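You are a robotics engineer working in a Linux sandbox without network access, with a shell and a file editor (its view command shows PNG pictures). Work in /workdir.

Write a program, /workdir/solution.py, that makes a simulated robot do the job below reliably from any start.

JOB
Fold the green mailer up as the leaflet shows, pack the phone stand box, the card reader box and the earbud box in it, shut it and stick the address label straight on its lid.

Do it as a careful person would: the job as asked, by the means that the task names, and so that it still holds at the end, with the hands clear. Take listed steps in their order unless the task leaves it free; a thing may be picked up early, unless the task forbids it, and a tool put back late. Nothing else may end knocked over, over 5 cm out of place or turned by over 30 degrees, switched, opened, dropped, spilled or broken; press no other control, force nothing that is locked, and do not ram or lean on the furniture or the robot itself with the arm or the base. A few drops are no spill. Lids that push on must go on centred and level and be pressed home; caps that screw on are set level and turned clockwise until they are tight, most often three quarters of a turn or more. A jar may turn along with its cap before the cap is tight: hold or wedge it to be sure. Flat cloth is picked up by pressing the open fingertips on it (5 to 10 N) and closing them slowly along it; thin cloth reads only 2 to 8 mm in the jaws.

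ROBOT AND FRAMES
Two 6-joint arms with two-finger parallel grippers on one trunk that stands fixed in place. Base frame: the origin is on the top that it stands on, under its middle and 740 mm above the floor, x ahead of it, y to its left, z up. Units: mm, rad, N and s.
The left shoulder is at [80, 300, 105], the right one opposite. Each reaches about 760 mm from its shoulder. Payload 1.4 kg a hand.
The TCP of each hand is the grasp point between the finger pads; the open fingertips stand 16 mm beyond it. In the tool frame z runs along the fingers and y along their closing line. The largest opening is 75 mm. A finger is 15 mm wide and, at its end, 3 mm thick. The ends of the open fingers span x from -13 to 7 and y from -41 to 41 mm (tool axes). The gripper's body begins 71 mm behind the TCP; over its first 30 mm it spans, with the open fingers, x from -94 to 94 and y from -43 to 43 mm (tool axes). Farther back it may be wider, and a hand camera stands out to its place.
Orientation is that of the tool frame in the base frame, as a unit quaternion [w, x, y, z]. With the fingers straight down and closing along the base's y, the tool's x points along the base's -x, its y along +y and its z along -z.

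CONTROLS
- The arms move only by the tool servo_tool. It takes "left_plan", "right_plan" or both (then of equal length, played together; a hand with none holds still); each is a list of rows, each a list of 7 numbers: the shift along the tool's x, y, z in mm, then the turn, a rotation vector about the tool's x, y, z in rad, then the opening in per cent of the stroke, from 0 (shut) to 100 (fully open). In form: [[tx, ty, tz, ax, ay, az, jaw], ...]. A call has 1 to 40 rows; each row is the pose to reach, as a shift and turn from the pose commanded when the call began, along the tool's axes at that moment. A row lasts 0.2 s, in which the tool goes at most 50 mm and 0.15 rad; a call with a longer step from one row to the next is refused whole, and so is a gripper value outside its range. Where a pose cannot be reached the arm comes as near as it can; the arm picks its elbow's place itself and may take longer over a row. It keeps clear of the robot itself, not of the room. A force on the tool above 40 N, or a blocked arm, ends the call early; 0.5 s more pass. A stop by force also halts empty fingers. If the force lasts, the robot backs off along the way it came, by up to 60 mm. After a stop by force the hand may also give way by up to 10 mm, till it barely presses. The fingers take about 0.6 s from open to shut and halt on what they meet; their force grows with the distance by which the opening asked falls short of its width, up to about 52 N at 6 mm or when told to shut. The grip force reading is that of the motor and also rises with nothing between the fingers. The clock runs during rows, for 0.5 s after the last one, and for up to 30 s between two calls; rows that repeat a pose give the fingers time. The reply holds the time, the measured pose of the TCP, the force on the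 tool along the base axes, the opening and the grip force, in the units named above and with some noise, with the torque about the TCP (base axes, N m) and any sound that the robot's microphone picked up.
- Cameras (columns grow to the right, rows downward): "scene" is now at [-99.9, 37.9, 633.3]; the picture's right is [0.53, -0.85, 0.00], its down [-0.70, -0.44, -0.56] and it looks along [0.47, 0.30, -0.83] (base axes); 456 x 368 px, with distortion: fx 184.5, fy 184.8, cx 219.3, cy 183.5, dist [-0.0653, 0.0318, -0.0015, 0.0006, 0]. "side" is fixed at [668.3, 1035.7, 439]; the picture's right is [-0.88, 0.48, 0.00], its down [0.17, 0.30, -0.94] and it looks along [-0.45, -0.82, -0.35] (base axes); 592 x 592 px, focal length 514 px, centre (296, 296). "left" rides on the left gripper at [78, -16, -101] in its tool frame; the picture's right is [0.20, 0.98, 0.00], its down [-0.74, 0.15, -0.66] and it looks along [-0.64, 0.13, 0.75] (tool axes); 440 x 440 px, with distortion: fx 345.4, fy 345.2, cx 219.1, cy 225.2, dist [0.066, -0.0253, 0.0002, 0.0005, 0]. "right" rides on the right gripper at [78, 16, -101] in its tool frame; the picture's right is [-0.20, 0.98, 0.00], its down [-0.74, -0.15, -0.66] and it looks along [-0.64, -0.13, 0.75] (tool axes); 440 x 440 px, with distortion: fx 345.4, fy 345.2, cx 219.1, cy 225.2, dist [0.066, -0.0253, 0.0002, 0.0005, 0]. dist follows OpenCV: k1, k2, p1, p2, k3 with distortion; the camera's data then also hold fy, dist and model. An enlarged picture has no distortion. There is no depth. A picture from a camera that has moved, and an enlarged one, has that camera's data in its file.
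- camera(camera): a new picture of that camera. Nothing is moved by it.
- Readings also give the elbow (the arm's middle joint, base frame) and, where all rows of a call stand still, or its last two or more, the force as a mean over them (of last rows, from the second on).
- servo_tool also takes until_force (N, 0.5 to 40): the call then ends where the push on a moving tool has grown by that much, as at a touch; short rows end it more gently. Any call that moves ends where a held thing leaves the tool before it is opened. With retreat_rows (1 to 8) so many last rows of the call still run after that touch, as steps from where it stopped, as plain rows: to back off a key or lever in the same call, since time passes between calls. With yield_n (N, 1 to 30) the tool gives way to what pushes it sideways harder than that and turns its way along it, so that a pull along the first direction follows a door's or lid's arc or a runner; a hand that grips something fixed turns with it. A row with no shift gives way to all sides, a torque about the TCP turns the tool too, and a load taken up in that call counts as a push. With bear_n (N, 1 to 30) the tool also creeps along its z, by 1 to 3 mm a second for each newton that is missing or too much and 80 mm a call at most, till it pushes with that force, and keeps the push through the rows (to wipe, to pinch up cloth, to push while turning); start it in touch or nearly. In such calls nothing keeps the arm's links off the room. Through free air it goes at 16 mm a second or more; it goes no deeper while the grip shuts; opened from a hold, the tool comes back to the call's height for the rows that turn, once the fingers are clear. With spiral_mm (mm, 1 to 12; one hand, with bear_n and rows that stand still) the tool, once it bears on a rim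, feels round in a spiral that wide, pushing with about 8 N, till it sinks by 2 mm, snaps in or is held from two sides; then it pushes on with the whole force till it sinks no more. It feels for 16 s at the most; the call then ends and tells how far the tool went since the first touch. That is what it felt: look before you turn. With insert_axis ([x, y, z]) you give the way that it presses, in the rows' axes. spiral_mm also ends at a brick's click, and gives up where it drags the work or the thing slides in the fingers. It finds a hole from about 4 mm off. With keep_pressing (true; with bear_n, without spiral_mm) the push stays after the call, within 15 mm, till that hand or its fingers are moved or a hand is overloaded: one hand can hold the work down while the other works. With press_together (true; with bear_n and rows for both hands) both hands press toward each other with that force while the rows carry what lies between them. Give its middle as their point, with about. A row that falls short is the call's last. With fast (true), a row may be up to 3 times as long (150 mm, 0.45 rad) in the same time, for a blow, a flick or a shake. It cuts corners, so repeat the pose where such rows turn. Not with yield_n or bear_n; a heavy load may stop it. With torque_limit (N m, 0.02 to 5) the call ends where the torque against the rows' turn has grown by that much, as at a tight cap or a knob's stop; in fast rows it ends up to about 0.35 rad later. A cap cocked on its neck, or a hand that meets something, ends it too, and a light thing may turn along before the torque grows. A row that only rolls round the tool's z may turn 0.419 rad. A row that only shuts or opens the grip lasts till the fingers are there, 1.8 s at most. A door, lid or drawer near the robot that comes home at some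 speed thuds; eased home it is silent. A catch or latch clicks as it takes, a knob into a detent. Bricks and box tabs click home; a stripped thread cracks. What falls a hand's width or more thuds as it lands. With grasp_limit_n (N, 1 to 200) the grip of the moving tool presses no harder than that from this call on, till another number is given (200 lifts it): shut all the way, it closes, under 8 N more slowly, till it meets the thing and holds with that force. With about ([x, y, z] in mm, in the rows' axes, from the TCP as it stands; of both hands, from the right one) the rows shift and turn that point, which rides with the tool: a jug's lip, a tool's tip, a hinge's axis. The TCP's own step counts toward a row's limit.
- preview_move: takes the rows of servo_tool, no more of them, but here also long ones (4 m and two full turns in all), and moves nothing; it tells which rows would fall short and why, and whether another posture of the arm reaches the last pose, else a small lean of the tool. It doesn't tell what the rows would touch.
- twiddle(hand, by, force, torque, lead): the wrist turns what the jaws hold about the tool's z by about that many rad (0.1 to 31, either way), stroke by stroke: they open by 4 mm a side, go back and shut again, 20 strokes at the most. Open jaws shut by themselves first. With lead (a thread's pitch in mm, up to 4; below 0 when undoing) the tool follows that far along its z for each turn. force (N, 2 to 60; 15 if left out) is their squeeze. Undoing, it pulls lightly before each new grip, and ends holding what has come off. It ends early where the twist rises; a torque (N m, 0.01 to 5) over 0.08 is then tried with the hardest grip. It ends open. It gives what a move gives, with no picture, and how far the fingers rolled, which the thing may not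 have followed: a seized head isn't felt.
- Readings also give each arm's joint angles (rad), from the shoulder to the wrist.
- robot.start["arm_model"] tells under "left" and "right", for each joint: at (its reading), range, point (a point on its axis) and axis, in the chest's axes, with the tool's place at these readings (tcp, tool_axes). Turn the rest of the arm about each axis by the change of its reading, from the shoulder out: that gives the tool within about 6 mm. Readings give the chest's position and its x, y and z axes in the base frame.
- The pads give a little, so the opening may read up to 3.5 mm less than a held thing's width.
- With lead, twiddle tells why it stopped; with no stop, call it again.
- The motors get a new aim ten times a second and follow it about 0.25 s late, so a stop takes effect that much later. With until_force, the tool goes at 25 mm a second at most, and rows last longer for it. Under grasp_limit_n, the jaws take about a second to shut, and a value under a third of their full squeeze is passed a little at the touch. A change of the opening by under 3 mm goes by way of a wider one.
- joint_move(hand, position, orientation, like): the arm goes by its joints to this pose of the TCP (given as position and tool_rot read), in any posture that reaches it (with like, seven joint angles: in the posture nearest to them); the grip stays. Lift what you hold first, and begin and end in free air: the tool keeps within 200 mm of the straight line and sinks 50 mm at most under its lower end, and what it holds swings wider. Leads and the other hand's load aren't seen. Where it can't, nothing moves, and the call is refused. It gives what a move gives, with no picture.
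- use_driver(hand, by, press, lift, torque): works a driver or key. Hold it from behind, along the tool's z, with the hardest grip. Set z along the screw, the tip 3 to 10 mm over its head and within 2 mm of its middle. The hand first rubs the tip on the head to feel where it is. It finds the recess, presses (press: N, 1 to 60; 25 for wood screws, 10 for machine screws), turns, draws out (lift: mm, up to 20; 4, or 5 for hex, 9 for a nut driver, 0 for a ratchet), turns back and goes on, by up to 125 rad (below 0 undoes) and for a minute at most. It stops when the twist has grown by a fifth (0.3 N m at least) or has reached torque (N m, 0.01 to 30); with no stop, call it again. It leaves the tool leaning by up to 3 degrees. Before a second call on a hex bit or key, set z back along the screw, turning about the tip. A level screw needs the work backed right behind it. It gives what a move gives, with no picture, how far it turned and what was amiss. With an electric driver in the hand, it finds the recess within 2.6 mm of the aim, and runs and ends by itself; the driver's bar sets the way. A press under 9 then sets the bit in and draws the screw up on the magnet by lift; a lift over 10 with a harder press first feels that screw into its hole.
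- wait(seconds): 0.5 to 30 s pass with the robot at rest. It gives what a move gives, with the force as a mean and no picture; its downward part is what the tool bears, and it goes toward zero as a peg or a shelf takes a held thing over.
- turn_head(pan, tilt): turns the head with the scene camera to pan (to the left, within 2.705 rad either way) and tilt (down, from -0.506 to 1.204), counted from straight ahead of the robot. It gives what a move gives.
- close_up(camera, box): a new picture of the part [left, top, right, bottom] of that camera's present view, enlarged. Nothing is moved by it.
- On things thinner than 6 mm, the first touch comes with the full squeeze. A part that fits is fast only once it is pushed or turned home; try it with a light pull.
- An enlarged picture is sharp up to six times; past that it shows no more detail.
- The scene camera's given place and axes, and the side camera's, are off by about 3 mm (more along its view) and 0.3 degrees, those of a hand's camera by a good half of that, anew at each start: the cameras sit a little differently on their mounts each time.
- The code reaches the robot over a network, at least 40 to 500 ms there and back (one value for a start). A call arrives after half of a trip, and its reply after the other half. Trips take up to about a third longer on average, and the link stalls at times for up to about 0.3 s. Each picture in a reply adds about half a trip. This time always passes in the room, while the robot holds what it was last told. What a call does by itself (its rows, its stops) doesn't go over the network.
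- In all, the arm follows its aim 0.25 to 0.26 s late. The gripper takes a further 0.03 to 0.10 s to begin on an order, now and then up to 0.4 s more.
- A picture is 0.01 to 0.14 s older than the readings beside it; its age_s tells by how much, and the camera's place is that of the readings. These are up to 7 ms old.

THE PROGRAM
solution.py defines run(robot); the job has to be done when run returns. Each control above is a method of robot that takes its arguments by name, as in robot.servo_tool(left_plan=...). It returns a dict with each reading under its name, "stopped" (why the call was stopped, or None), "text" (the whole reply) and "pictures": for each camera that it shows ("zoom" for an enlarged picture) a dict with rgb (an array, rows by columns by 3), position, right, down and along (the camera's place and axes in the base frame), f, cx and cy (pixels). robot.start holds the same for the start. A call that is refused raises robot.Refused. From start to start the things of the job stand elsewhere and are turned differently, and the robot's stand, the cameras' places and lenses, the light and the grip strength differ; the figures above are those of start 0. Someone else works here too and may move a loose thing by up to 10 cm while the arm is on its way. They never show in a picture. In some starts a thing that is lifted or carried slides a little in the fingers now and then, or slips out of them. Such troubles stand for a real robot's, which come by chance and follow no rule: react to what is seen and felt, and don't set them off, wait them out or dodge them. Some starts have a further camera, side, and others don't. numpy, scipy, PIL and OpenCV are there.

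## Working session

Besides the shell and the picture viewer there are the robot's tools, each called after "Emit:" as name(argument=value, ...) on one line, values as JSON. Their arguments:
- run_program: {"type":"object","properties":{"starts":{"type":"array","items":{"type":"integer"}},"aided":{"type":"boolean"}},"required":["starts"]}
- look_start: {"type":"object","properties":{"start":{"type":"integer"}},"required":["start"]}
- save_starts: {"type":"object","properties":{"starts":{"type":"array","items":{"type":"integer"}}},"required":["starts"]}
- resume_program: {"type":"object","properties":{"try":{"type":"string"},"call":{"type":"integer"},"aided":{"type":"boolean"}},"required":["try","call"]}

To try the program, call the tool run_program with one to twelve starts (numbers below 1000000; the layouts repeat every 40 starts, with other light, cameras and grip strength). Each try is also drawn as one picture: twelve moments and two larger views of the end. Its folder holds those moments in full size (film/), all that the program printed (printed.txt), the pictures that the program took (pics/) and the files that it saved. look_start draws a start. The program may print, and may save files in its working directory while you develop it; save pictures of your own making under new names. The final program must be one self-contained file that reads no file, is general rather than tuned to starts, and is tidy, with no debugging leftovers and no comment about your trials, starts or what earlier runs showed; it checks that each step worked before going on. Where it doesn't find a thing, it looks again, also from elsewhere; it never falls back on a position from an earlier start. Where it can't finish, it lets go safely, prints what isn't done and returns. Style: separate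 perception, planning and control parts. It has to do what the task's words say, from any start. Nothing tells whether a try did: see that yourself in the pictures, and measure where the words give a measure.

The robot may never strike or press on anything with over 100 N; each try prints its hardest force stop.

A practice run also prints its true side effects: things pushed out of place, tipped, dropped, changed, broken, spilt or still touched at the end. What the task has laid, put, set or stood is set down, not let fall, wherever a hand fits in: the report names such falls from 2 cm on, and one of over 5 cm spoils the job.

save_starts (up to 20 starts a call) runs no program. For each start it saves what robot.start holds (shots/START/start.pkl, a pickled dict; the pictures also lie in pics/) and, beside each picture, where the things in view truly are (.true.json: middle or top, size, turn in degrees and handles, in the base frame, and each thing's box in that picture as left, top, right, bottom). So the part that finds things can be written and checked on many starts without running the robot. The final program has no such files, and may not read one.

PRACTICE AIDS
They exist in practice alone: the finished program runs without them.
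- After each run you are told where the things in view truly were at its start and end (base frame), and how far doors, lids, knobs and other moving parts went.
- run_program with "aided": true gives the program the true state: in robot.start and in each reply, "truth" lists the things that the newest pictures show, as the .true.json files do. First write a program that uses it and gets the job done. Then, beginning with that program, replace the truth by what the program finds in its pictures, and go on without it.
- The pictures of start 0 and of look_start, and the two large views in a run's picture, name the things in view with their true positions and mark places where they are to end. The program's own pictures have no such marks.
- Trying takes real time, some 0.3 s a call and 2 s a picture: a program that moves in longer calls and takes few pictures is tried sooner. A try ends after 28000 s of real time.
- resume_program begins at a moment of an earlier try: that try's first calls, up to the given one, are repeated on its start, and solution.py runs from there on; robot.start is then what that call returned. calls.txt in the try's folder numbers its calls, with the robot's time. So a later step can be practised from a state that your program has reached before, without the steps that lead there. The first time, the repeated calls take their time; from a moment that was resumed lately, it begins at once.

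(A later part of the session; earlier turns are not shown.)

```bash
cd /workdir; cat dev/p4_plan.py
```

```text
# ----------------------------------------------------------------------------
# Planning, part 1: what is in the way. Things are prisms, the robot is balls.
# ----------------------------------------------------------------------------

FAR = 25.0  # clearances are not told apart beyond this
PILE = flat_pose(7, 0, np.pi / 2, CARD)  # where the boxes are piled in the mailer


class Solid:
    """A convex outline drawn out along the z of a pose."""

    def __init__(self, T, outline, low, high):
        self.pose, self.outline, self.low, self.high = T, np.asarray(outline, float), low, high
        self.back = inv(T).astype(np.float32)
        self.normals = (FAN.T @ self.back[:2, :3]).astype(np.float32)
        self.extents = ((self.outline - self.back[:2, 3]) @ FAN).max(0).astype(np.float32)[:, None]
        self.middle = apply(T, [*self.outline.mean(0), (low + high) / 2])
        self.radius = np.hypot(np.linalg.norm(self.outline - self.outline.mean(0), axis=1).max(), (high - low) / 2)

    @property
    def corners(self):
        return apply(self.pose, [(*xy, z) for xy in self.outline for z in (self.low, self.high)])

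    def clearance(self, centres, radii):
        """Which balls come near, and how near."""
        rise = np.abs(centres @ self.back[2, :3] + (self.back[2, 3] - (self.low + self.high) / 2)) - (self.high - self.low) / 2
        near = np.flatnonzero(rise - radii < FAR)
        rise = rise[near]
        aside = (self.normals @ centres[near].T - self.extents).max(0)
        return near, np.where((rise > 0) & (aside > 0), np.hypot(rise, aside), np.maximum(rise, aside)) - radii[near]


def rectangle(length, width):
    return np.array([(1, 1), (-1, 1), (-1, -1), (1, -1)]) * [length / 2, width / 2]


class Box(Solid):
    """A box of a length, width and height that stands on the plane of its pose."""

    def __init__(self, T, size):
        super().__init__(T, rectangle(*size[:2]), 0, size[2])
        self.size = size


def card_solids(place, angles):
    return {name: Solid(T, PANELS[name].outline, 0, CARD) for name, T in panel_poses(place, angles).items()}


def card_balls(place, angles):
    """Rows of centre and radius that cover the mailer roughly."""
    solids = card_solids(place, angles).values()
    return np.array([(*(solid.middle + (corner - solid.middle) * t), 22) for solid in solids for corner in solid.corners[::2] for t in (0.3, 0.65, 1)])


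def hand_balls():
    """Rows of x, y, z in the tool frame with the jaws shut, radius, and the side of the finger that carries the ball."""
    balls = []
    for side in (1, -1):
        corners = finger_points(0, side).reshape(len(FINGER), 4, 3)
        for z in (TIP, 8, 0, -8, -16, -24, -33, -42, -51):
            section = np.array([[np.interp(-z, -FINGER[:, 0], corners[:, i, k]) for k in range(3)] for i in range(4)])
            points = section if z > -10 else [*section, section[[0, 2]].mean(0), section[[1, 3]].mean(0)]
            balls += [(*p, 0, side) for p in points]
        balls += [(x, side * 13, -58, 14, side) for x in (-82, -57, -31, -5)]
    balls += [(x, y, -68, 14, 0) for x in (-85, -57, -31, -5) for y in (-31, 0, 31)]
    balls += [(-44, 0, z, 34, 0) for z in (-100, -130, -160)] + [(-82, 0, -88, 22, 0)]
    return np.array(balls, float)


HAND = hand_balls()
ARM_RADII = np.array([20, 7, 7, 7, 7, 35, 35, 32, 36, 34, 34, 34, 34, 38, 46, 38, 38, 38, 40])
TIP_RANGE = np.r_[TIP - HAND[:, 2], np.full(len(ARM_RADII), 120.0)]
# Balls are blown up the more, the farther they are from the fingertips, for the doubt in their place.
RADII = (np.r_[HAND[:, 3], ARM_RADII] + np.clip(TIP_RANGE / 25, 0, 4)).astype(np.float32)
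IS_TIP = TIP_RANGE < 10
IS_FINGER = np.r_[HAND[:, 4] != 0, np.zeros(len(ARM_RADII), bool)] & (TIP_RANGE < 62)
COARSE = np.flatnonzero((RADII > 6) | (TIP_RANGE == 0) | (TIP_RANGE == 24) | (TIP_RANGE == 49))
POLE = np.array([(0, 0, 20, 48), (0, 0, 65, 38)] + [(-155 * t, 0, 100 + 430 * t, 24) for t in np.linspace(0, 1, 16)]
                + [(-160, 0, 570, 25), (-150, 0, 630, 75)], float)


def arm_balls(kin, q, opening):
    """Centres of the balls of hand and arm, for true joint angles."""
    T, places, turns = kin.chain(q)
    local = HAND[:, :3] + np.outer(HAND[:, 4], EY) * opening / 2
    camera = np.array([84, -17 * kin.side, -108])
    local = np.vstack([local, camera, np.linspace((56, -13 * kin.side, -109), (2, -5 * kin.side, -110), 4)])
    hand = local @ np.swapaxes(T[..., :3, :3], -1, -2) + T[..., None, :3, 3]
    shoulder, elbow, wrist, centre = (places[..., i, :] for i in range(1, 5))
    under = -kin.side * turns[..., 4, :]
    fore = (wrist - elbow) / np.hypot(kin.FORE, kin.CRANK)
    crank = elbow + 58 * np.cross(fore, turns[..., 2, :]) + 25 * fore
    links = [centre - 55 * under, centre - 85 * under, (wrist + centre) / 2 - 35 * under, wrist]
    links += [wrist + (crank - wrist) * t for t in (0.2, 0.4, 0.6, 0.8, 1.0)] + [elbow]
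    links += [elbow + (shoulder - elbow) * t for t in (0.25, 0.5, 0.75, 1.0)]
    return np.concatenate([hand, np.stack(links, -2)], -2).astype(np.float32)


def coarse(centres):
    """Rows of centre and radius that stand for an arm, in one pose or many, as an obstacle."""
    centres = centres[..., COARSE, :]
    return np.c_[centres.reshape(-1, 3), np.broadcast_to(np.maximum(RADII[COARSE], 10), centres.shape[:-1]).ravel()]


def distance_to_balls(points, balls):
    """How far each point lies from the nearest of some balls."""
    power = np.c_[-2 * balls[:, :3], (balls[:, :3] ** 2).sum(1) - (balls[:, 3] + 20) ** 2].T
    parts = np.array_split(np.c_[points, np.ones(len(points), np.float32)], 1 + len(points) * len(balls) // 200000)
    nearest = balls[np.concatenate([(part @ power).argmin(1) for part in parts])]
    return np.linalg.norm(points - nearest[:, :3], axis=1) - nearest[:, 3]


def thinned(balls):
    """The same balls without those that nearly coincide with others."""
    return balls[np.unique(np.round(balls / [7, 7, 7, 2]), axis=0, return_index=True)[1]]


def clearance(centres, solids, touch=(), grip=()):
    """The least clearance of each of some arm poses from the table and some solids.

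    The fingertips may touch what is named in `touch`, the whole fingers what is named in `grip`."""
    count = len(centres)
    flat, radii = centres.reshape(-1, 3), np.tile(RADII, count)
    least = np.minimum(flat[:, 2] - radii, FAR)
    if "table" in touch:
        least[np.tile(IS_TIP, count)] = FAR
    low, high = centres.min(0).min(0) - 60, centres.max(0).max(0) + 60
    for name, solid in solids.items():
        if np.linalg.norm(np.clip(solid.middle, low, high) - solid.middle) < solid.radius:
            near, free = solid.clearance(flat, radii)
            if name in touch or name in grip:
                free[(IS_FINGER if name in grip else IS_TIP)[near % len(RADII)]] = FAR
            least[near] = np.minimum(least[near], free)
    return least.reshape(count, -1).min(1)


def ball_clearance(centres, balls):
    """The least clearance of each of some arm poses from some lists of balls."""
    free = distance_to_balls(centres[:, COARSE].reshape(-1, 3), np.vstack(balls).astype(np.float32))
    return (free.reshape(len(centres), -1) - np.maximum(RADII[COARSE], 10)).min(1)


def load_clearance(T, load, solids, balls=()):
    """The least clearance of some points of the tool frame, in each of some tool poses."""
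    points = (load @ np.swapaxes(T[:, :3, :3], 1, 2) + T[:, None, :3, 3]).reshape(-1, 3).astype(np.float32)
    balls = np.vstack([POLE, *balls])
    least = np.minimum(points[:, 2], (np.linalg.norm(points[:, None] - balls[:, :3], axis=2) - balls[:, 3]).min(1))
    for solid in solids.values():
        near, free = solid.clearance(points, np.zeros(len(points)))
        least[near] = np.minimum(least[near], free)
    return np.minimum(least.reshape(len(T), -1).min(1), FAR)


def foot_plate(kin):
    return np.float32([(kin.base[0] + 5, kin.base[1] + y, 20) for y in np.linspace(-130, 130, 7)])


def robot_clearance(kin, centres, balls=()):
    """How far each arm pose keeps from the pole and some balls, and its hand from its own foot plate and upper arm."""
    mine = COARSE[COARSE < len(HAND) + 7]
    plate = foot_plate(kin)
    column = np.concatenate([centres[:, -4:], np.broadcast_to(plate, (len(centres), *plate.shape))], 1)
    distance = np.linalg.norm(centres[:, mine, None] - column[:, None], axis=-1) - np.float32([48, 48, 48, 68] + [50] * len(plate))
    return np.minimum((distance.min(2) - RADII[mine]).min(1), ball_clearance(centres, [POLE, *balls]))


# ----------------------------------------------------------------------------
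# Planning, part 2: choosing tool poses and ways through free air
# ----------------------------------------------------------------------------

def tool_axes(bearing, dip, roll=0.0):
    """Tool axes for fingers that point along a bearing and dip under the level, all in degrees.

    With no roll the camera is uppermost and the jaws close levelly; at 90 they close in the upright plane."""
    a, b, c = (np.radians(v)[..., None] for v in np.broadcast_arrays(*map(np.float64, (bearing, dip, roll))))
    ahead = np.cos(a) * EX + np.sin(a) * EY
    z, up = np.cos(b) * ahead - np.sin(b) * EZ, np.sin(b) * ahead + np.cos(b) * EZ
    x = np.cos(c) * up + np.sin(c) * np.cross(z, up)
    return np.stack([x, np.cross(z, x), z], -1).reshape(-1, 3, 3)


def grid(*values):
    return [v.ravel() for v in np.meshgrid(*values, indexing="ij")]


def all_axes(dips):
    """Tool axes spread evenly over all bearings and rolls."""
    bearings = [np.linspace(0, 360, max(1, int(26 * np.cos(np.radians(dip)))), endpoint=False) for dip in dips]
    return np.vstack([tool_axes(*grid(b, dip, np.arange(0, 360, 18))) for b, dip in zip(bearings, dips)])


ANY_AXES = all_axes((90, 77, 64, 51, 38, 25, 12))


def poses_at(axes_, point, spot):
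    """The tool poses with these axes that put a spot of the tool at a point."""
    T = np.zeros((len(axes_), 4, 4))
    T[:, :3, :3], T[:, 3, 3] = axes_, 1
    T[:, :3, 3] = point - (axes_ @ np.asarray(spot, float)[..., None])[..., 0]
    return T


def tip_corners(opening, side):
    """Corners of one fingertip, or with side 0 of both."""
    return np.vstack([finger_points(opening, s)[0] for s in ((side,) if side else (1, -1))])


def touching(axes_, point, push, opening=0.0, side=0):
    """The tool poses in which a fingertip, pushing along a direction, just meets a face at a point."""
    corners = tip_corners(opening, side)
    lead = ((push @ axes_) @ (corners - corners.mean(0)).T).max(1)
    return poses_at(axes_, point - lead[:, None] * push, corners.mean(0))


class Station:
    """One stop of a move: the tool poses to choose from, in the mailer's frame, and what holds there."""

    def __init__(self, poses, opening, angles, touch=(), grip=(), push=None, spot=(0, 0, TIP), bias=0.0, tag=None, keep=False, press=0.0):
        self.poses, self.opening, self.angles = poses, opening, angles
        self.touch, self.grip, self.push, self.spot, self.tag = touch, grip, push, np.array(spot, float), tag
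        self.bias = np.broadcast_to(bias, len(poses))
        self.keep = keep  # the choice made at the station before holds here too
        self.place = None  # where the mailer lies by then, if it is moved
        self.things = {}  # the things that have been moved by then
        self.press = press  # how hard the fingertips are pressed down
        self.swing = 1.2  # how far a joint may turn on the way here
        self.pose = None

    def like(self, poses, **changes):
        other = Station(poses, self.opening, self.angles, self.touch, self.grip, None, self.spot, keep=True)
        other.__dict__.update(changes)
        return other


class Room:
    """The arms' models, the mailer's place and the other things, as a plan sees them."""

    def __init__(self, kins, place, things):
        self.kins, self.place, self.things = kins, place, things
        self.table, self.fixtures = np.float32(rectangle(2000, 2000)), {}
        self.filled = 0.0  # how high the boxes are piled in the mailer
        self.caution = 0.0  # how much more room the arms leave the robot

    def solids(self, angles, place=None):
        place = self.place if place is None else place
        pile = {"pile": Box(place @ PILE, (100, 55, self.filled))} if self.filled else {}
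        return {**self.fixtures, **self.things, **pile, **card_solids(place, angles)}

    def at(self, place):
        """The same room with the mailer lying elsewhere."""
        room = copy.copy(self)
        room.place = place
        return room

    def without(self, *names):
        room = copy.copy(self)
        room.things = {name: thing for name, thing in self.things.items() if name not in names}
        return room

    def inland(self, point):
        """How far a point lies within the table's edge."""
        return cv2.pointPolygonTest(self.table, (float(point[0]), float(point[1])), True)

    def card_clearance(self, place, angles):
        """How far the mailer keeps from tipping off the table and from the other things, and its raised parts from the robot."""
        fixed = np.vstack([POLE, [(*kin.base[:2], z, r) for kin in self.kins.values() for z, r in ((45, 50), (105, 68))]])
        loose = [np.linspace(thing.corners, np.roll(thing.corners, 2, 0), 5).reshape(-1, 3) for thing in self.things.values()]
        loose = np.vstack([np.zeros((0, 3)), *loose, *[np.maximum(points * [1, 1, 0.5], points * [1, 1, 0]) for points in loose]])
        points = blank_points(place, angles)
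        least = min(self.inland(apply(place, (-20, 0, 0))) - 40, FAR, *(
            solid.clearance(points, np.zeros(len(points)))[1].min(initial=FAR) for solid in self.fixtures.values()))
        for solid in card_solids(place, angles).values():
            balls = np.vstack([np.c_[loose, np.zeros(len(loose))], fixed[:len(fixed) * (solid.corners[:, 2].max() > 12)]])
            least = solid.clearance(balls[:, :3], balls[:, 3])[1].min(initial=least)
        return least

    def standing_room(self, angles, box):
        """How far a box on the table keeps from the robot's feet and all other things."""
        rim = np.linspace(box.corners[::2], np.roll(box.corners[::2], 1, 0), 6).reshape(-1, 3) + EZ
        feet = np.vstack([POLE[:1], *[[(*xyz, 42) for xyz in foot_plate(kin)] for kin in self.kins.values()]])
        least = (np.linalg.norm(rim[:, None, :2] - feet[:, :2], axis=2) - feet[:, 3]).min()
        for solid in self.solids(angles).values():
            least = solid.clearance(rim, np.zeros(len(rim)))[1].min(initial=least)
        return min(least, self.inland(box.middle) - 40)

    def place_at(self, station):
        return self.place if station.place is None else station.place

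    def rate(self, hand, station, which, balls=()):
        """The cost of some of a station's poses, endless where they cannot be taken, and their joint angles."""
        kin, T = self.kins[hand], self.place_at(station) @ station.poses[which]
        q, slack = kin.solve(T)[0], kin.slack(T)
        cost = np.full(len(T), np.inf)
        ok = np.flatnonzero((slack > 0.04) & (np.abs(q[:, 4] - np.pi / 2) < 1.35) & np.isfinite(station.bias[which]))
        if len(ok):
            centres = arm_balls(kin, q[ok], station.opening)
            free = clearance(centres, {**self.solids(station.angles, station.place), **station.things}, station.touch, station.grip)
            ok, centres, free = ok[free > 0], centres[free > 0], free[free > 0]
        if len(ok):
            if station.press:
                centres = arm_balls(kin, q[ok] + kin.yielding(q[ok], -station.press * EZ, station.spot), station.opening)
            apart = robot_clearance(kin, centres, balls) - self.caution
            cost[ok] = np.where(apart > 0, 3 * np.exp(-free / 5) + 3 * np.exp(-np.abs(apart) / 9), np.inf)
            cost[ok] += 2 * np.exp(-slack[ok] / 0.08) + station.bias[which][ok]
        return cost, q

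    def chain(self, hand, stations, balls=(), turn=0.42):
        """Picks one pose at each station so that the tool turns little between them. Returns the cost."""
        trail, which, total, q = [], None, None, None
        for before, station in zip([None] + stations, stations):
            if before is None:
                which, origin = np.arange(len(station.poses)), None
                total, q = self.rate(hand, station, which, balls)
            elif station.keep:
                cost, q_now = self.rate(hand, station, which, balls)
                origin, total, q = np.arange(len(which)), total + np.where(np.abs(q_now - q).max(1) < station.swing, cost, np.inf), q_now
            else:
                a, b = before.poses[which, :3, :3].reshape(-1, 9), station.poses[:, :3, :3].reshape(-1, 9)
                apart = np.sqrt(np.maximum(3 - a @ b.T, 0))
                which = np.flatnonzero(apart.min(0) < turn)
                cost, q_now = self.rate(hand, station, which, balls)
                which, cost, q_now = (v[np.isfinite(cost)] for v in (which, cost, q_now))
                apart = apart[:, which]
                jump = np.abs(q[:, None, 3:] - q_now[None, :, 3:]).max(2)
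                ways = np.where((apart < turn) & (jump < 0.8), total[:, None] + 6 * apart ** 2 + 2 * jump ** 2, np.inf)
                origin, total, q = ways.argmin(0), ways.min(0) + cost, q_now
            best = np.argsort(total)[:250]
            best = best[np.isfinite(total[best])]
            if not len(best):
                self.stuck, self.trail = len(trail), trail
                return np.inf
            which, total, q = which[best], total[best], q[best]
            trail.append((which, None if origin is None else origin[best]))
        at = 0
        for station, (which, origin) in zip(stations[::-1], trail[::-1]):
            station.pose = station.poses[which[at]]
            at = None if origin is None else origin[at]
        return total[0] / len(stations)

    def sweep(self, hand, stations):
        """The balls that an arm passes through at its chosen poses."""
        kin = self.kins[hand]
        return thinned(np.vstack([coarse(arm_balls(kin, kin.solve(self.place_at(s) @ s.pose)[0], s.opening)) for s in stations]))


def best_first(start, options, remaining, budget):
    """The steps that lead from a place on the table to one where nothing remains to be gone, or None.

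    options(place) gives the cost, the end and the maker of each step; only so many makers are asked."""
    order, seen = itertools.count(), set()
    queue = [(0, next(order), 0, start, [], None)]
    while queue and budget:
        _, _, spent, place, steps, make = heapq.heappop(queue)
        cell = (*np.round(place[:2, 3] / 20), round(yaw_of(place) / 0.12))
        if cell in seen and remaining(place) > 0:
            continue
        if make:
            steps, budget = steps + [make()], budget - 1
            if steps[-1] is None:
                continue
        if remaining(place) <= 0:
            return steps
        seen.add(cell)
        for cost, end, make in options(place):
            heapq.heappush(queue, (spent + cost + 2 * remaining(end), next(order), spent + cost, end, steps, make))
    return None


def route(kin, start, goal, openings, solids, balls, rng, caution, load=None):
    """True joint angles and jaw openings to pass through from start to goal in free air, or None.

    A tree of free ways grows from either end till the two meet. The load is points of what the hand carries, in the tool frame."""
    swings, ends = np.array([450, 450, 400, 300, 220, 130]), np.array([start, goal])

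    def free(q, opening):
        centres = arm_balls(kin, q, opening)
        least = np.minimum(clearance(centres, solids), robot_clearance(kin, centres, balls) - 6 - caution)
        return least if load is None else np.minimum(least, load_clearance(kin.forward(q), load, solids, balls))

    def advance(a, b, jaws):
        """The free part of the straight way between two postures, and whether that is all of it."""
        q = np.linspace(a, b, 2 + int(np.abs(a - b) @ swings / 22))
        wanted = np.minimum((at_ends - 1.5 + np.abs(q[:, None] - ends) @ swings / 30).min(1), 13)
        for first in range(0, len(q), 20):
            part = slice(first, first + 20)
            blocked = np.any([free(q[part], jaw) < wanted[part] for jaw in set(jaws)], 0)
            if blocked.any():
                return q[:first + blocked.argmax()], False
        return q, True

    def aim(end, count):
        """A posture to grow towards: at first one that is drawn back or raised, later any."""
        q = trees[end][rng.integers(len(trees[end])) * (count > 5)][0]
        if count < 6 or rng.random() < 0.4:
            T = kin.forward(q)
            way = (60 * EZ - 30 * T[:3, 2], -70 * T[:3, 2], 150 * EZ)[count // 2] if count < 6 else rng.normal(40 * EZ, 70)
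            q = kin.solve(shift(way) @ T)[0]
        else:
            q = q + (ends[1 - end] - q) * rng.random() + rng.normal((0, -0.25, 0, 0, 0, 0), (0.5, 0.4, 0.5, 0.6, 0.6, 0.7))
        return np.clip(q, np.maximum(kin.low + 0.06, [-9, -9, -9, -9, 0.22, -9]), np.minimum(kin.high - 0.06, [9, 9, 9, 9, 2.92, 9]))

    def nearest(tree, q):
        return tree[np.argmin([np.linalg.norm((node[0] - q) * swings) for node in tree])]

    def branch(node):
        return [node] + branch(node[2]) if node else []

    at_ends = np.array([free(ends[[end]], openings[end])[0] for end in (0, 1)])
    trees = [[(ends[end], openings[end], None)] for end in (0, 1)]
    way = [trees[0][0], trees[1][0]] if advance(start, goal, openings)[1] else None
    for count in range(700 * (way is None)):
        end = count % 2
        target = aim(end, count)
        parent = nearest(trees[end], target)
        q, whole = advance(parent[0], target, [openings[end]])
        if whole or len(q) > 4:
            trees[end].append((q[-1 if whole else -2], openings[end], parent))
            pair = [trees[end][-1], nearest(trees[1 - end], trees[end][-1][0])]
            q, whole = advance(pair[1][0], pair[0][0], openings)
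            if whole:
                way = branch(pair[end])[::-1] + branch(pair[1 - end])
                break
            if len(q) > 4:
                trees[1 - end].append((q[-2], openings[1 - end], pair[1]))
    stops, at = [], 0
    while way and at < len(way) - 1:
        at = next(i for i in range(len(way) - 1, at, -1) if i == at + 1 or advance(way[at][0], way[i][0], (way[at][1], way[i][1]))[1])
        stops.append(way[at][:2])
    return stops or None
```

```bash
cd /workdir; cat dev/p6_work.py | sed -n 1,330p
```

```text
# ----------------------------------------------------------------------------
# Control, part 2: carrying out plans
# ----------------------------------------------------------------------------

SQUEEZE = 13


class Hands:
    """Takes the hands through free air and along the stations of a plan."""

    def __init__(self, arms, eyes):
        self.arms, self.eyes = arms, eyes
        self.room = Room({hand: arms[hand].kin for hand in HANDS}, np.eye(4), {})
        self.angles = {}
        self.rng = np.random.default_rng(0)
        self.holder = self.carrier = self.holding = None
        self.failures = 0  # of the step at hand

    def refresh(self):
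        self.room.place, self.room.things, self.angles = self.eyes.place, self.eyes.solids(), self.eyes.angles

    def expect(self, *args, **more):
        self.eyes.expect(*args, **more)
        self.refresh()

    def glance(self, hand):
        """Lines a hand up with the mailer by its own camera, and by the head's if that shows too little."""
        was = self.room.place
        if not self.eyes.track(self.eyes.hand_view(hand)) or self.eyes.belief.met.sum() < 45:
            self.eyes.track(self.eyes.head_view(apply(was, (-50, 0, 40)), 230))
        self.refresh()
        distance, turn = gap(was, self.room.place)
        if distance + 150 * turn > 25:
            raise Trouble("the mailer has moved")

    def balls(self, hand):
        arm = self.arms[hand]
        return coarse(arm_balls(arm.kin, arm.true_q, arm.opening))

    def check(self, why):
        if why:
            raise Trouble(why)

    def way(self, hand, start, goal, openings, solids, balls, load=None):
        """Rows that lead through free air from some true joint angles to others, or None."""
        kin = self.arms[hand].kin
        way = route(kin, start, goal, openings, solids, balls, self.rng, self.room.caution, load)
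        return way and [(stop - kin.departure(stop - kin.errors[:6]), np.zeros(6), jaw if load is None else 0) for stop, jaw in way]

    def travel(self, *orders):
        """Takes the first of some orders for which the ways are free; each is a list of hand, true joint angles and opening."""
        solids = self.room.solids(self.angles)
        for legs in orders:
            now, ways = {hand: (self.arms[hand].true_q, self.arms[hand].opening) for hand in HANDS}, []
            for hand, q, opening in legs:
                balls = coarse(arm_balls(self.arms[other(hand)].kin, *now[other(hand)]))
                ways.append({hand: self.way(hand, now[hand][0], q, (now[hand][1], opening), solids, [balls])})
                now[hand] = q, opening
                if not ways[-1][hand]:
                    break
            else:
                for way in ways:
                    self.check(self.arms.play(way, grasp_limit_n=200))
                return
        raise Trouble("there is no free way for the hands")

    def leg(self, hand, station):
        return hand, self.arms[hand].kin.solve(self.room.place @ station.pose)[0], station.opening

    def legs_aside(self, hand, balls):
        """The leg that takes a hand clear of some balls, if it is not."""
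        arm = self.arms[hand]
        if ball_clearance(arm_balls(arm.kin, arm.true_q[None], arm.opening), balls)[0] > 25:
            return []
        q = np.column_stack([*grid(np.linspace(-1.6, 0.6, 12), (-0.2, 0.1, 0.4), (0.9, 1.3), (0.6, 1.1), [np.pi / 2], [0.0])])
        centres = arm_balls(arm.kin, q, arm.opening)
        free = np.minimum(clearance(centres, self.room.solids(self.angles)) + 15, robot_clearance(arm.kin, centres, [*balls, self.balls(other(hand))]))
        return [(hand, q[np.argmin(np.abs(q - arm.true_q) @ [3, 1, 1, 1, 1, 1] - free)], arm.jaw)]

    def make_way(self, hand, balls):
        self.travel(self.legs_aside(hand, balls))

    def passage(self, leg):
        """The balls that an arm passes through on the straight way to a leg's end, with room to spare."""
        arm = self.arms[leg[0]]
        return coarse(arm_balls(arm.kin, np.linspace(arm.true_q, leg[1], 6), arm.opening)) + [0, 0, 0, 15]

    def prepare(self, plan, force=PRESS):
        """Brings the hands to the start of a plan, the holder pressing."""
        work, idle = self.leg(plan.hand, plan.stations[0]), other(plan.hand)
        if plan.holder:
            hold = self.leg(idle, plan.holder[-1])
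            self.travel(self.legs_aside(plan.hand, [self.passage(hold)]) + [hold, work], self.legs_aside(idle, [self.passage(work)]) + [work, hold])
            self.glance(idle)
            self.hold(idle, plan.holder, force)
        else:
            moving = [card_balls(s.place, s.angles) for s in plan.stations if s.place is not None]
            self.travel(self.legs_aside(idle, [self.passage(work), self.room.sweep(plan.hand, plan.stations), *moving]) + [work])

    def goal(self, station, force=NO_FORCE, opening=None):
        return Goal(self.room.place_at(station) @ station.pose, station.opening if opening is None else opening, force, station.spot)

    def hold(self, hand, stations, force=PRESS):
        """Presses the mailer down, or takes it by an ear."""
        if stations[-2].tag == "astride":
            self.take_hold(hand, stations[-2], stations[-3], "ear")
            self.carrier, force = None, 0.0
        else:
            self.press(hand, self.room.place @ stations[-2].pose, force)
        self.holder, self.holding = hand, force
        self.trace(hand, stations[0], 0, 0)

    def let_go(self):
        hand, self.holder = self.holder, None
        if hand and self.arms[hand].opening > 0.8:
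            self.arms.move({hand: [Goal(), Goal(opening=30), Goal(self.arms[hand].aim @ shift(-45 * EZ))]}, step=15)
        elif hand:
            self.arms.move({hand: [Goal(force=-EZ * self.holding / 3), Goal(shift(14 * EZ) @ self.arms[hand].aim)]}, step=15)

    def take_hold(self, hand, astride, grip, what):
        """Goes astride a panel and shuts the fingers on it."""
        self.follow(hand, [astride])
        self.carrier = hand
        self.step(hand, [self.goal(grip, opening=8), self.goal(grip, opening=0)], step=2, hold=3, grasp_limit_n=200)
        self.trace(hand, grip, 0, 0)
        if not 0.8 < self.arms[hand].opening < 8:
            raise Trouble(f"the {what} was not gripped")

    def come_free(self):
        """After trouble: lets go of the mailer where it is and draws the hands back along their fingers."""
        self.let_go()
        hand, self.carrier = self.carrier, None
        if hand:
            self.arms.move({hand: [Goal(opening=45)]}, hold=3, grasp_limit_n=200)
        for hand in HANDS:
            arm = self.arms[hand]
            if arm.tip[2] < 75:
                self.arms.move({hand: [Goal(shift(-60 * arm.aim[:3, 2]) @ arm.aim)]}, step=12)

    def step(self, hand, goals, **options):
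        """Moves the working hand; the holding hand leans against its push."""
        paths = {hand: goals}
        if self.holder:
            paths[self.holder] = [Goal(force=-EZ * self.holding - 0.5 * goal.force * [1, 1, 0]) for goal in goals]
        self.check(self.arms.move(paths, **options))

    def follow(self, hand, stations, most=18.0):
        """Goes along stations, pushing as hard as it takes where they say so. Returns that force and what it lacks, mm."""
        arm, effort, lag = self.arms[hand], 0.0, 0.0
        for station in stations:
            if station.push is None:
                effort = 0.0
                self.step(hand, [self.goal(station)], step=12 if station.touch and station.tag != "near" else 25)
                if station.tag == "near":
                    self.glance(hand)
                    self.step(hand, [self.goal(station)])
                    self.arms.settle([hand])
                self.trace(hand, station, effort, 0)
                continue
            push, effort = self.room.place[:3, :3] @ station.push, max(effort, 3.0 * bool(station.grip and station.push[2] > 0.2))
            for _ in range(4 if station is stations[-1] else 2):
                goal = self.goal(station, effort * push)
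                self.step(hand, [goal], step=10)
                lag = (apply(goal.pose, station.spot) - apply(arm.pose, station.spot)) @ push
                self.trace(hand, station, effort, lag)
                if abs(lag) > 1:
                    effort = np.clip(effort + 0.9 * lag / max(push @ arm.softness(station.spot) @ push, 0.8), 0, most)
                if abs(lag) < (1.5 if station is stations[-1] else 6):
                    break
        return effort, lag

    def trace(self, hand, station, effort, lag):
        pass

    def press(self, hand, T, force, spot=(1, 0, TIP)):
        """Sets the tool down at about a pose and presses there. Gives the pose at the height that it was found."""
        self.step(hand, [Goal(shift(4 * EZ) @ T), Goal(shift(-5 * EZ) @ T)], step=4, hold=1)
        height = (apply(self.arms[hand].pose, spot) - apply(T, spot))[2]
        self.trace(hand, Station(T[None], 0, {}, spot=spot, tag="feel"), force, height)
        T = shift(height * EZ) @ T
        self.step(hand, [Goal(T, force=-force * t * EZ, spot=spot) for t in (0.6, 1)])
        return T

    def transfer(self, plan, name):
        """Carries a box from where the hand's camera finds it. Gives the pose in which it was set down."""
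        hand, arm = plan.hand, self.arms[plan.hand]
        above, take, lifted, over, near, put, off = plan.stations
        place = self.room.place
        self.prepare(plan)
        source, box = self.find_again(hand, name) @ place, self.room.things[name]
        held, solids = inv(source @ take.pose), self.room.solids(self.angles)
        del solids[name]
        ends = arm.kin.solve(np.array([source @ lifted.pose, place @ over.pose]))[0]
        way = self.way(hand, *ends, [box.size[1]] * 2, solids, [self.balls(other(hand))], apply(held, box.corners))
        if not way:
            raise Trouble(f"there is no free way for the {name}")
        self.step(hand, [Goal(shift(22 * EZ) @ source @ take.pose)])
        self.arms.settle([hand], tolerance=2)
        self.step(hand, [Goal(source @ take.pose)], step=12)
        self.step(hand, [Goal(opening=0)], hold=2, grasp_limit_n=35)
        if abs(arm.opening - box.size[1]) > 5:
            self.step(hand, [Goal(opening=take.opening), Goal(source @ above.pose)], grasp_limit_n=200)
            raise Trouble(f"the {name} was missed")
        self.step(hand, [Goal(source @ lifted.pose)])
        if self.arms.play({hand: way}) and abs(arm.opening - box.size[1]) > 5:
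            raise Trouble(f"the {name} slipped from the hand")
        self.arms.move({hand: [Goal(place @ over.pose), Goal(place @ near.pose)]}, step=20)
        self.arms.settle([hand])
        self.arms.move({hand: [Goal(place @ put.pose)]}, step=10)
        self.step(hand, [Goal(opening=put.opening)], hold=1, grasp_limit_n=200)
        self.step(hand, [Goal(place @ off.pose)], step=15)
        return place @ put.pose @ held @ box.pose

    def find_again(self, hand, name):
        """Finds a box with a hand's camera. Gives how it lies moved from where it was thought to be."""
        was = flat_pose(*self.eyes.belief[name])
        found = self.eyes.find_box(self.eyes.hand_view(hand), name)
        self.refresh()
        now = flat_pose(*self.eyes.belief[name])
        if not found or np.dot(gap(was, now), (1, 60)) > 30:
            raise Trouble(f"the {name} is not where it was")
        return now @ inv(was)

    def drag(self, plan, name):
        """Draws a box along with the fingertips on its top."""
        hand, (_, down, *along, off) = plan.hand, plan.stations
        self.prepare(plan)
        start = shift(apply(self.find_again(hand, name), self.room.things[name].middle) - self.room.things[name].middle) @ self.room.place
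        self.step(hand, [Goal(shift(12 * EZ) @ start @ down.pose)])
        self.arms.settle([hand], tolerance=2)
        start = self.press(hand, start @ down.pose, 7) @ inv(down.pose)
        pull = 3 * unit((start @ along[-1].pose - start @ down.pose)[:3, 3])
        self.step(hand, [Goal(start @ each.pose, force=pull - 7 * EZ) for each in along], step=12, hold=1)
        self.trace(hand, along[-1], 0, 0)
        self.step(hand, [Goal(start @ along[-1].pose), Goal(start @ off.pose)], step=12)
        self.eyes.belief.put(name, [*off.things[name].pose[:2, 3], yaw_of(off.things[name].pose)], [12, 12, 0.3])

    def shove(self, plan):
        """Pushes the feeder along."""
        hand, (_, *pushes, off) = plan.hand, plan.stations
        self.prepare(plan)
        self.arms.settle([hand], tolerance=2)
        self.follow(hand, pushes, 28)
        self.step(hand, [self.goal(pushes[-1]), self.goal(off)], step=10)
        self.eyes.belief.put("label", [*off.things["label"].pose[:2, 3], yaw_of(off.things["label"].pose)], [10, 10, 0.15])

    def take_wall(self, plan):
        """Grips the front wall, which stands it upright."""
        hand, (above, astride, grip) = plan.hand, plan.stations[:3]
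        self.prepare(Plan(0, hand, plan.stations))
        self.glance(hand)
        self.take_hold(hand, astride, grip, "front wall")

    def free_wall(self, plan, grip, off, above):
        self.step(plan.hand, [self.goal(grip, opening=8), self.goal(off)], step=2)
        self.step(plan.hand, [self.goal(above)])
        self.carrier = None

    def carry(self, hand, stations):
        self.step(hand, [self.goal(s, opening=0) for s in stations], step=14, turn=0.06, holding=True)
        self.trace(hand, stations[-1], 0, 0)

    def slide(self, plan):
        """Moves the mailer by its front wall."""
        self.take_wall(plan)
        self.carry(plan.hand, plan.stations[3:-2])
        self.arms.settle([plan.hand], tolerance=2)
        self.free_wall(plan, *plan.stations[-3:])
        self.expect({"front": min(self.angles["front"] + 9, 90)}, 7, plan.stations[-1].place, slip=4)

    def bend_front(self, plan, seconds):
        """Folds the front wall far over in the fingers and holds it so, that it may stay upright."""
        self.take_wall(plan)
        over, hand = plan.stations[3:-2], plan.hand
        self.carry(hand, over[:-1])
        self.arms.settle([hand], tries=2)
        self.arms.wait(seconds)
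        self.trace(hand, over[-2], 0, 0)
        self.carry(hand, over[-2::-1] + over[-1:])
        self.free_wall(plan, *plan.stations[-3:])
        self.expect({"front": 90, "front ear+": -18, "front ear-": -18}, 8, slip=4)

    def crease_back(self, plan, seconds):
        """Lifts the floor by the front wall while the other hand pins the back wall to the table."""
        hand, place = plan.hand, self.room.place
        self.take_wall(plan)
        self.room.place, self.angles = place, plan.stations[2].angles
        self.travel([self.leg(other(hand), plan.holder[-1])])
        self.hold(other(hand), plan.holder)
        up, down = ([s for s in plan.stations if s.tag == tag] for tag in ("up", "down"))
        self.carry(hand, up)
        self.arms.wait(seconds)
        self.trace(hand, up[-1], 0, 0)
        self.carry(hand, down[:1])
        self.let_go()
        self.room.place, self.angles = down[0].place, down[0].angles
        self.make_way(other(hand), [self.room.sweep(hand, down), *[card_balls(s.place, s.angles) for s in down]])
        self.room.place = place
        self.carry(hand, down[1:])
        self.free_wall(plan, *plan.stations[-3:])
        self.expect({"back": down[0].angles["back"]}, 10, slip=6)

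    def pinch(self, plan, name, wanted):
        """Pinches a flap up, again and again till it should rest at the angle wanted."""
        hand, arm = plan.hand, self.arms[plan.hand]
        self.prepare(plan)
        _, near, _, down, *lift = plan.stations
        self.follow(hand, [near])
        first, length = -1 if lift[-1].pose[2, 1] > 0 else 1, FLAPS[name][0]
        axis, most = self.room.place[:3, :3] @ PANELS[name].axis, np.degrees(gap(down.pose, lift[-1].pose)[1])
        nudge = (0, 3, 5, -2)[self.failures % 4] * outward(name)
        T, corners = self.room.place @ shift(nudge) @ down.pose, tip_corners(down.opening, first)
        inner = corners[apply(T, corners)[:, 2] < apply(T, corners)[:, 2].min() + 1].mean(0)
        middle = inner * [1, 0, 1]
        seated = self.press(hand, turn_about(apply(T, inner), -axis * CARD / down.opening) @ T, PRESS, middle)
        seated = turn_about(apply(seated, middle), axis * (rotvec(arm.pose[:3, :3] @ seated[:3, :3].T) @ axis)) @ seated
        rest, held = self.angles.get(name, 0) + self.angles.get("top" + name[-1], 0), True
        pivot = by_crease = apply(seated, inner)

        def rolled(angle, width, opening=None, share=1.0, press=PRESS):
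            """The hand rolled about the inner fingertip, which bears that share more of the push than the outer one."""
            spot = inner + first * (width - down.opening) / 2 * EY
            T = turn_about(pivot, axis * np.radians(angle)) @ seated
            return Goal(shift(pivot - apply(T, spot)) @ T, opening, -press * EZ, middle + (spot - middle) * share)

        def holds(goals, squeeze, **options):
            why = self.arms.move({hand: goals}, turn=0.1, grasp_limit_n=squeeze, **options)
            if why: print("   ", why[:90])
```

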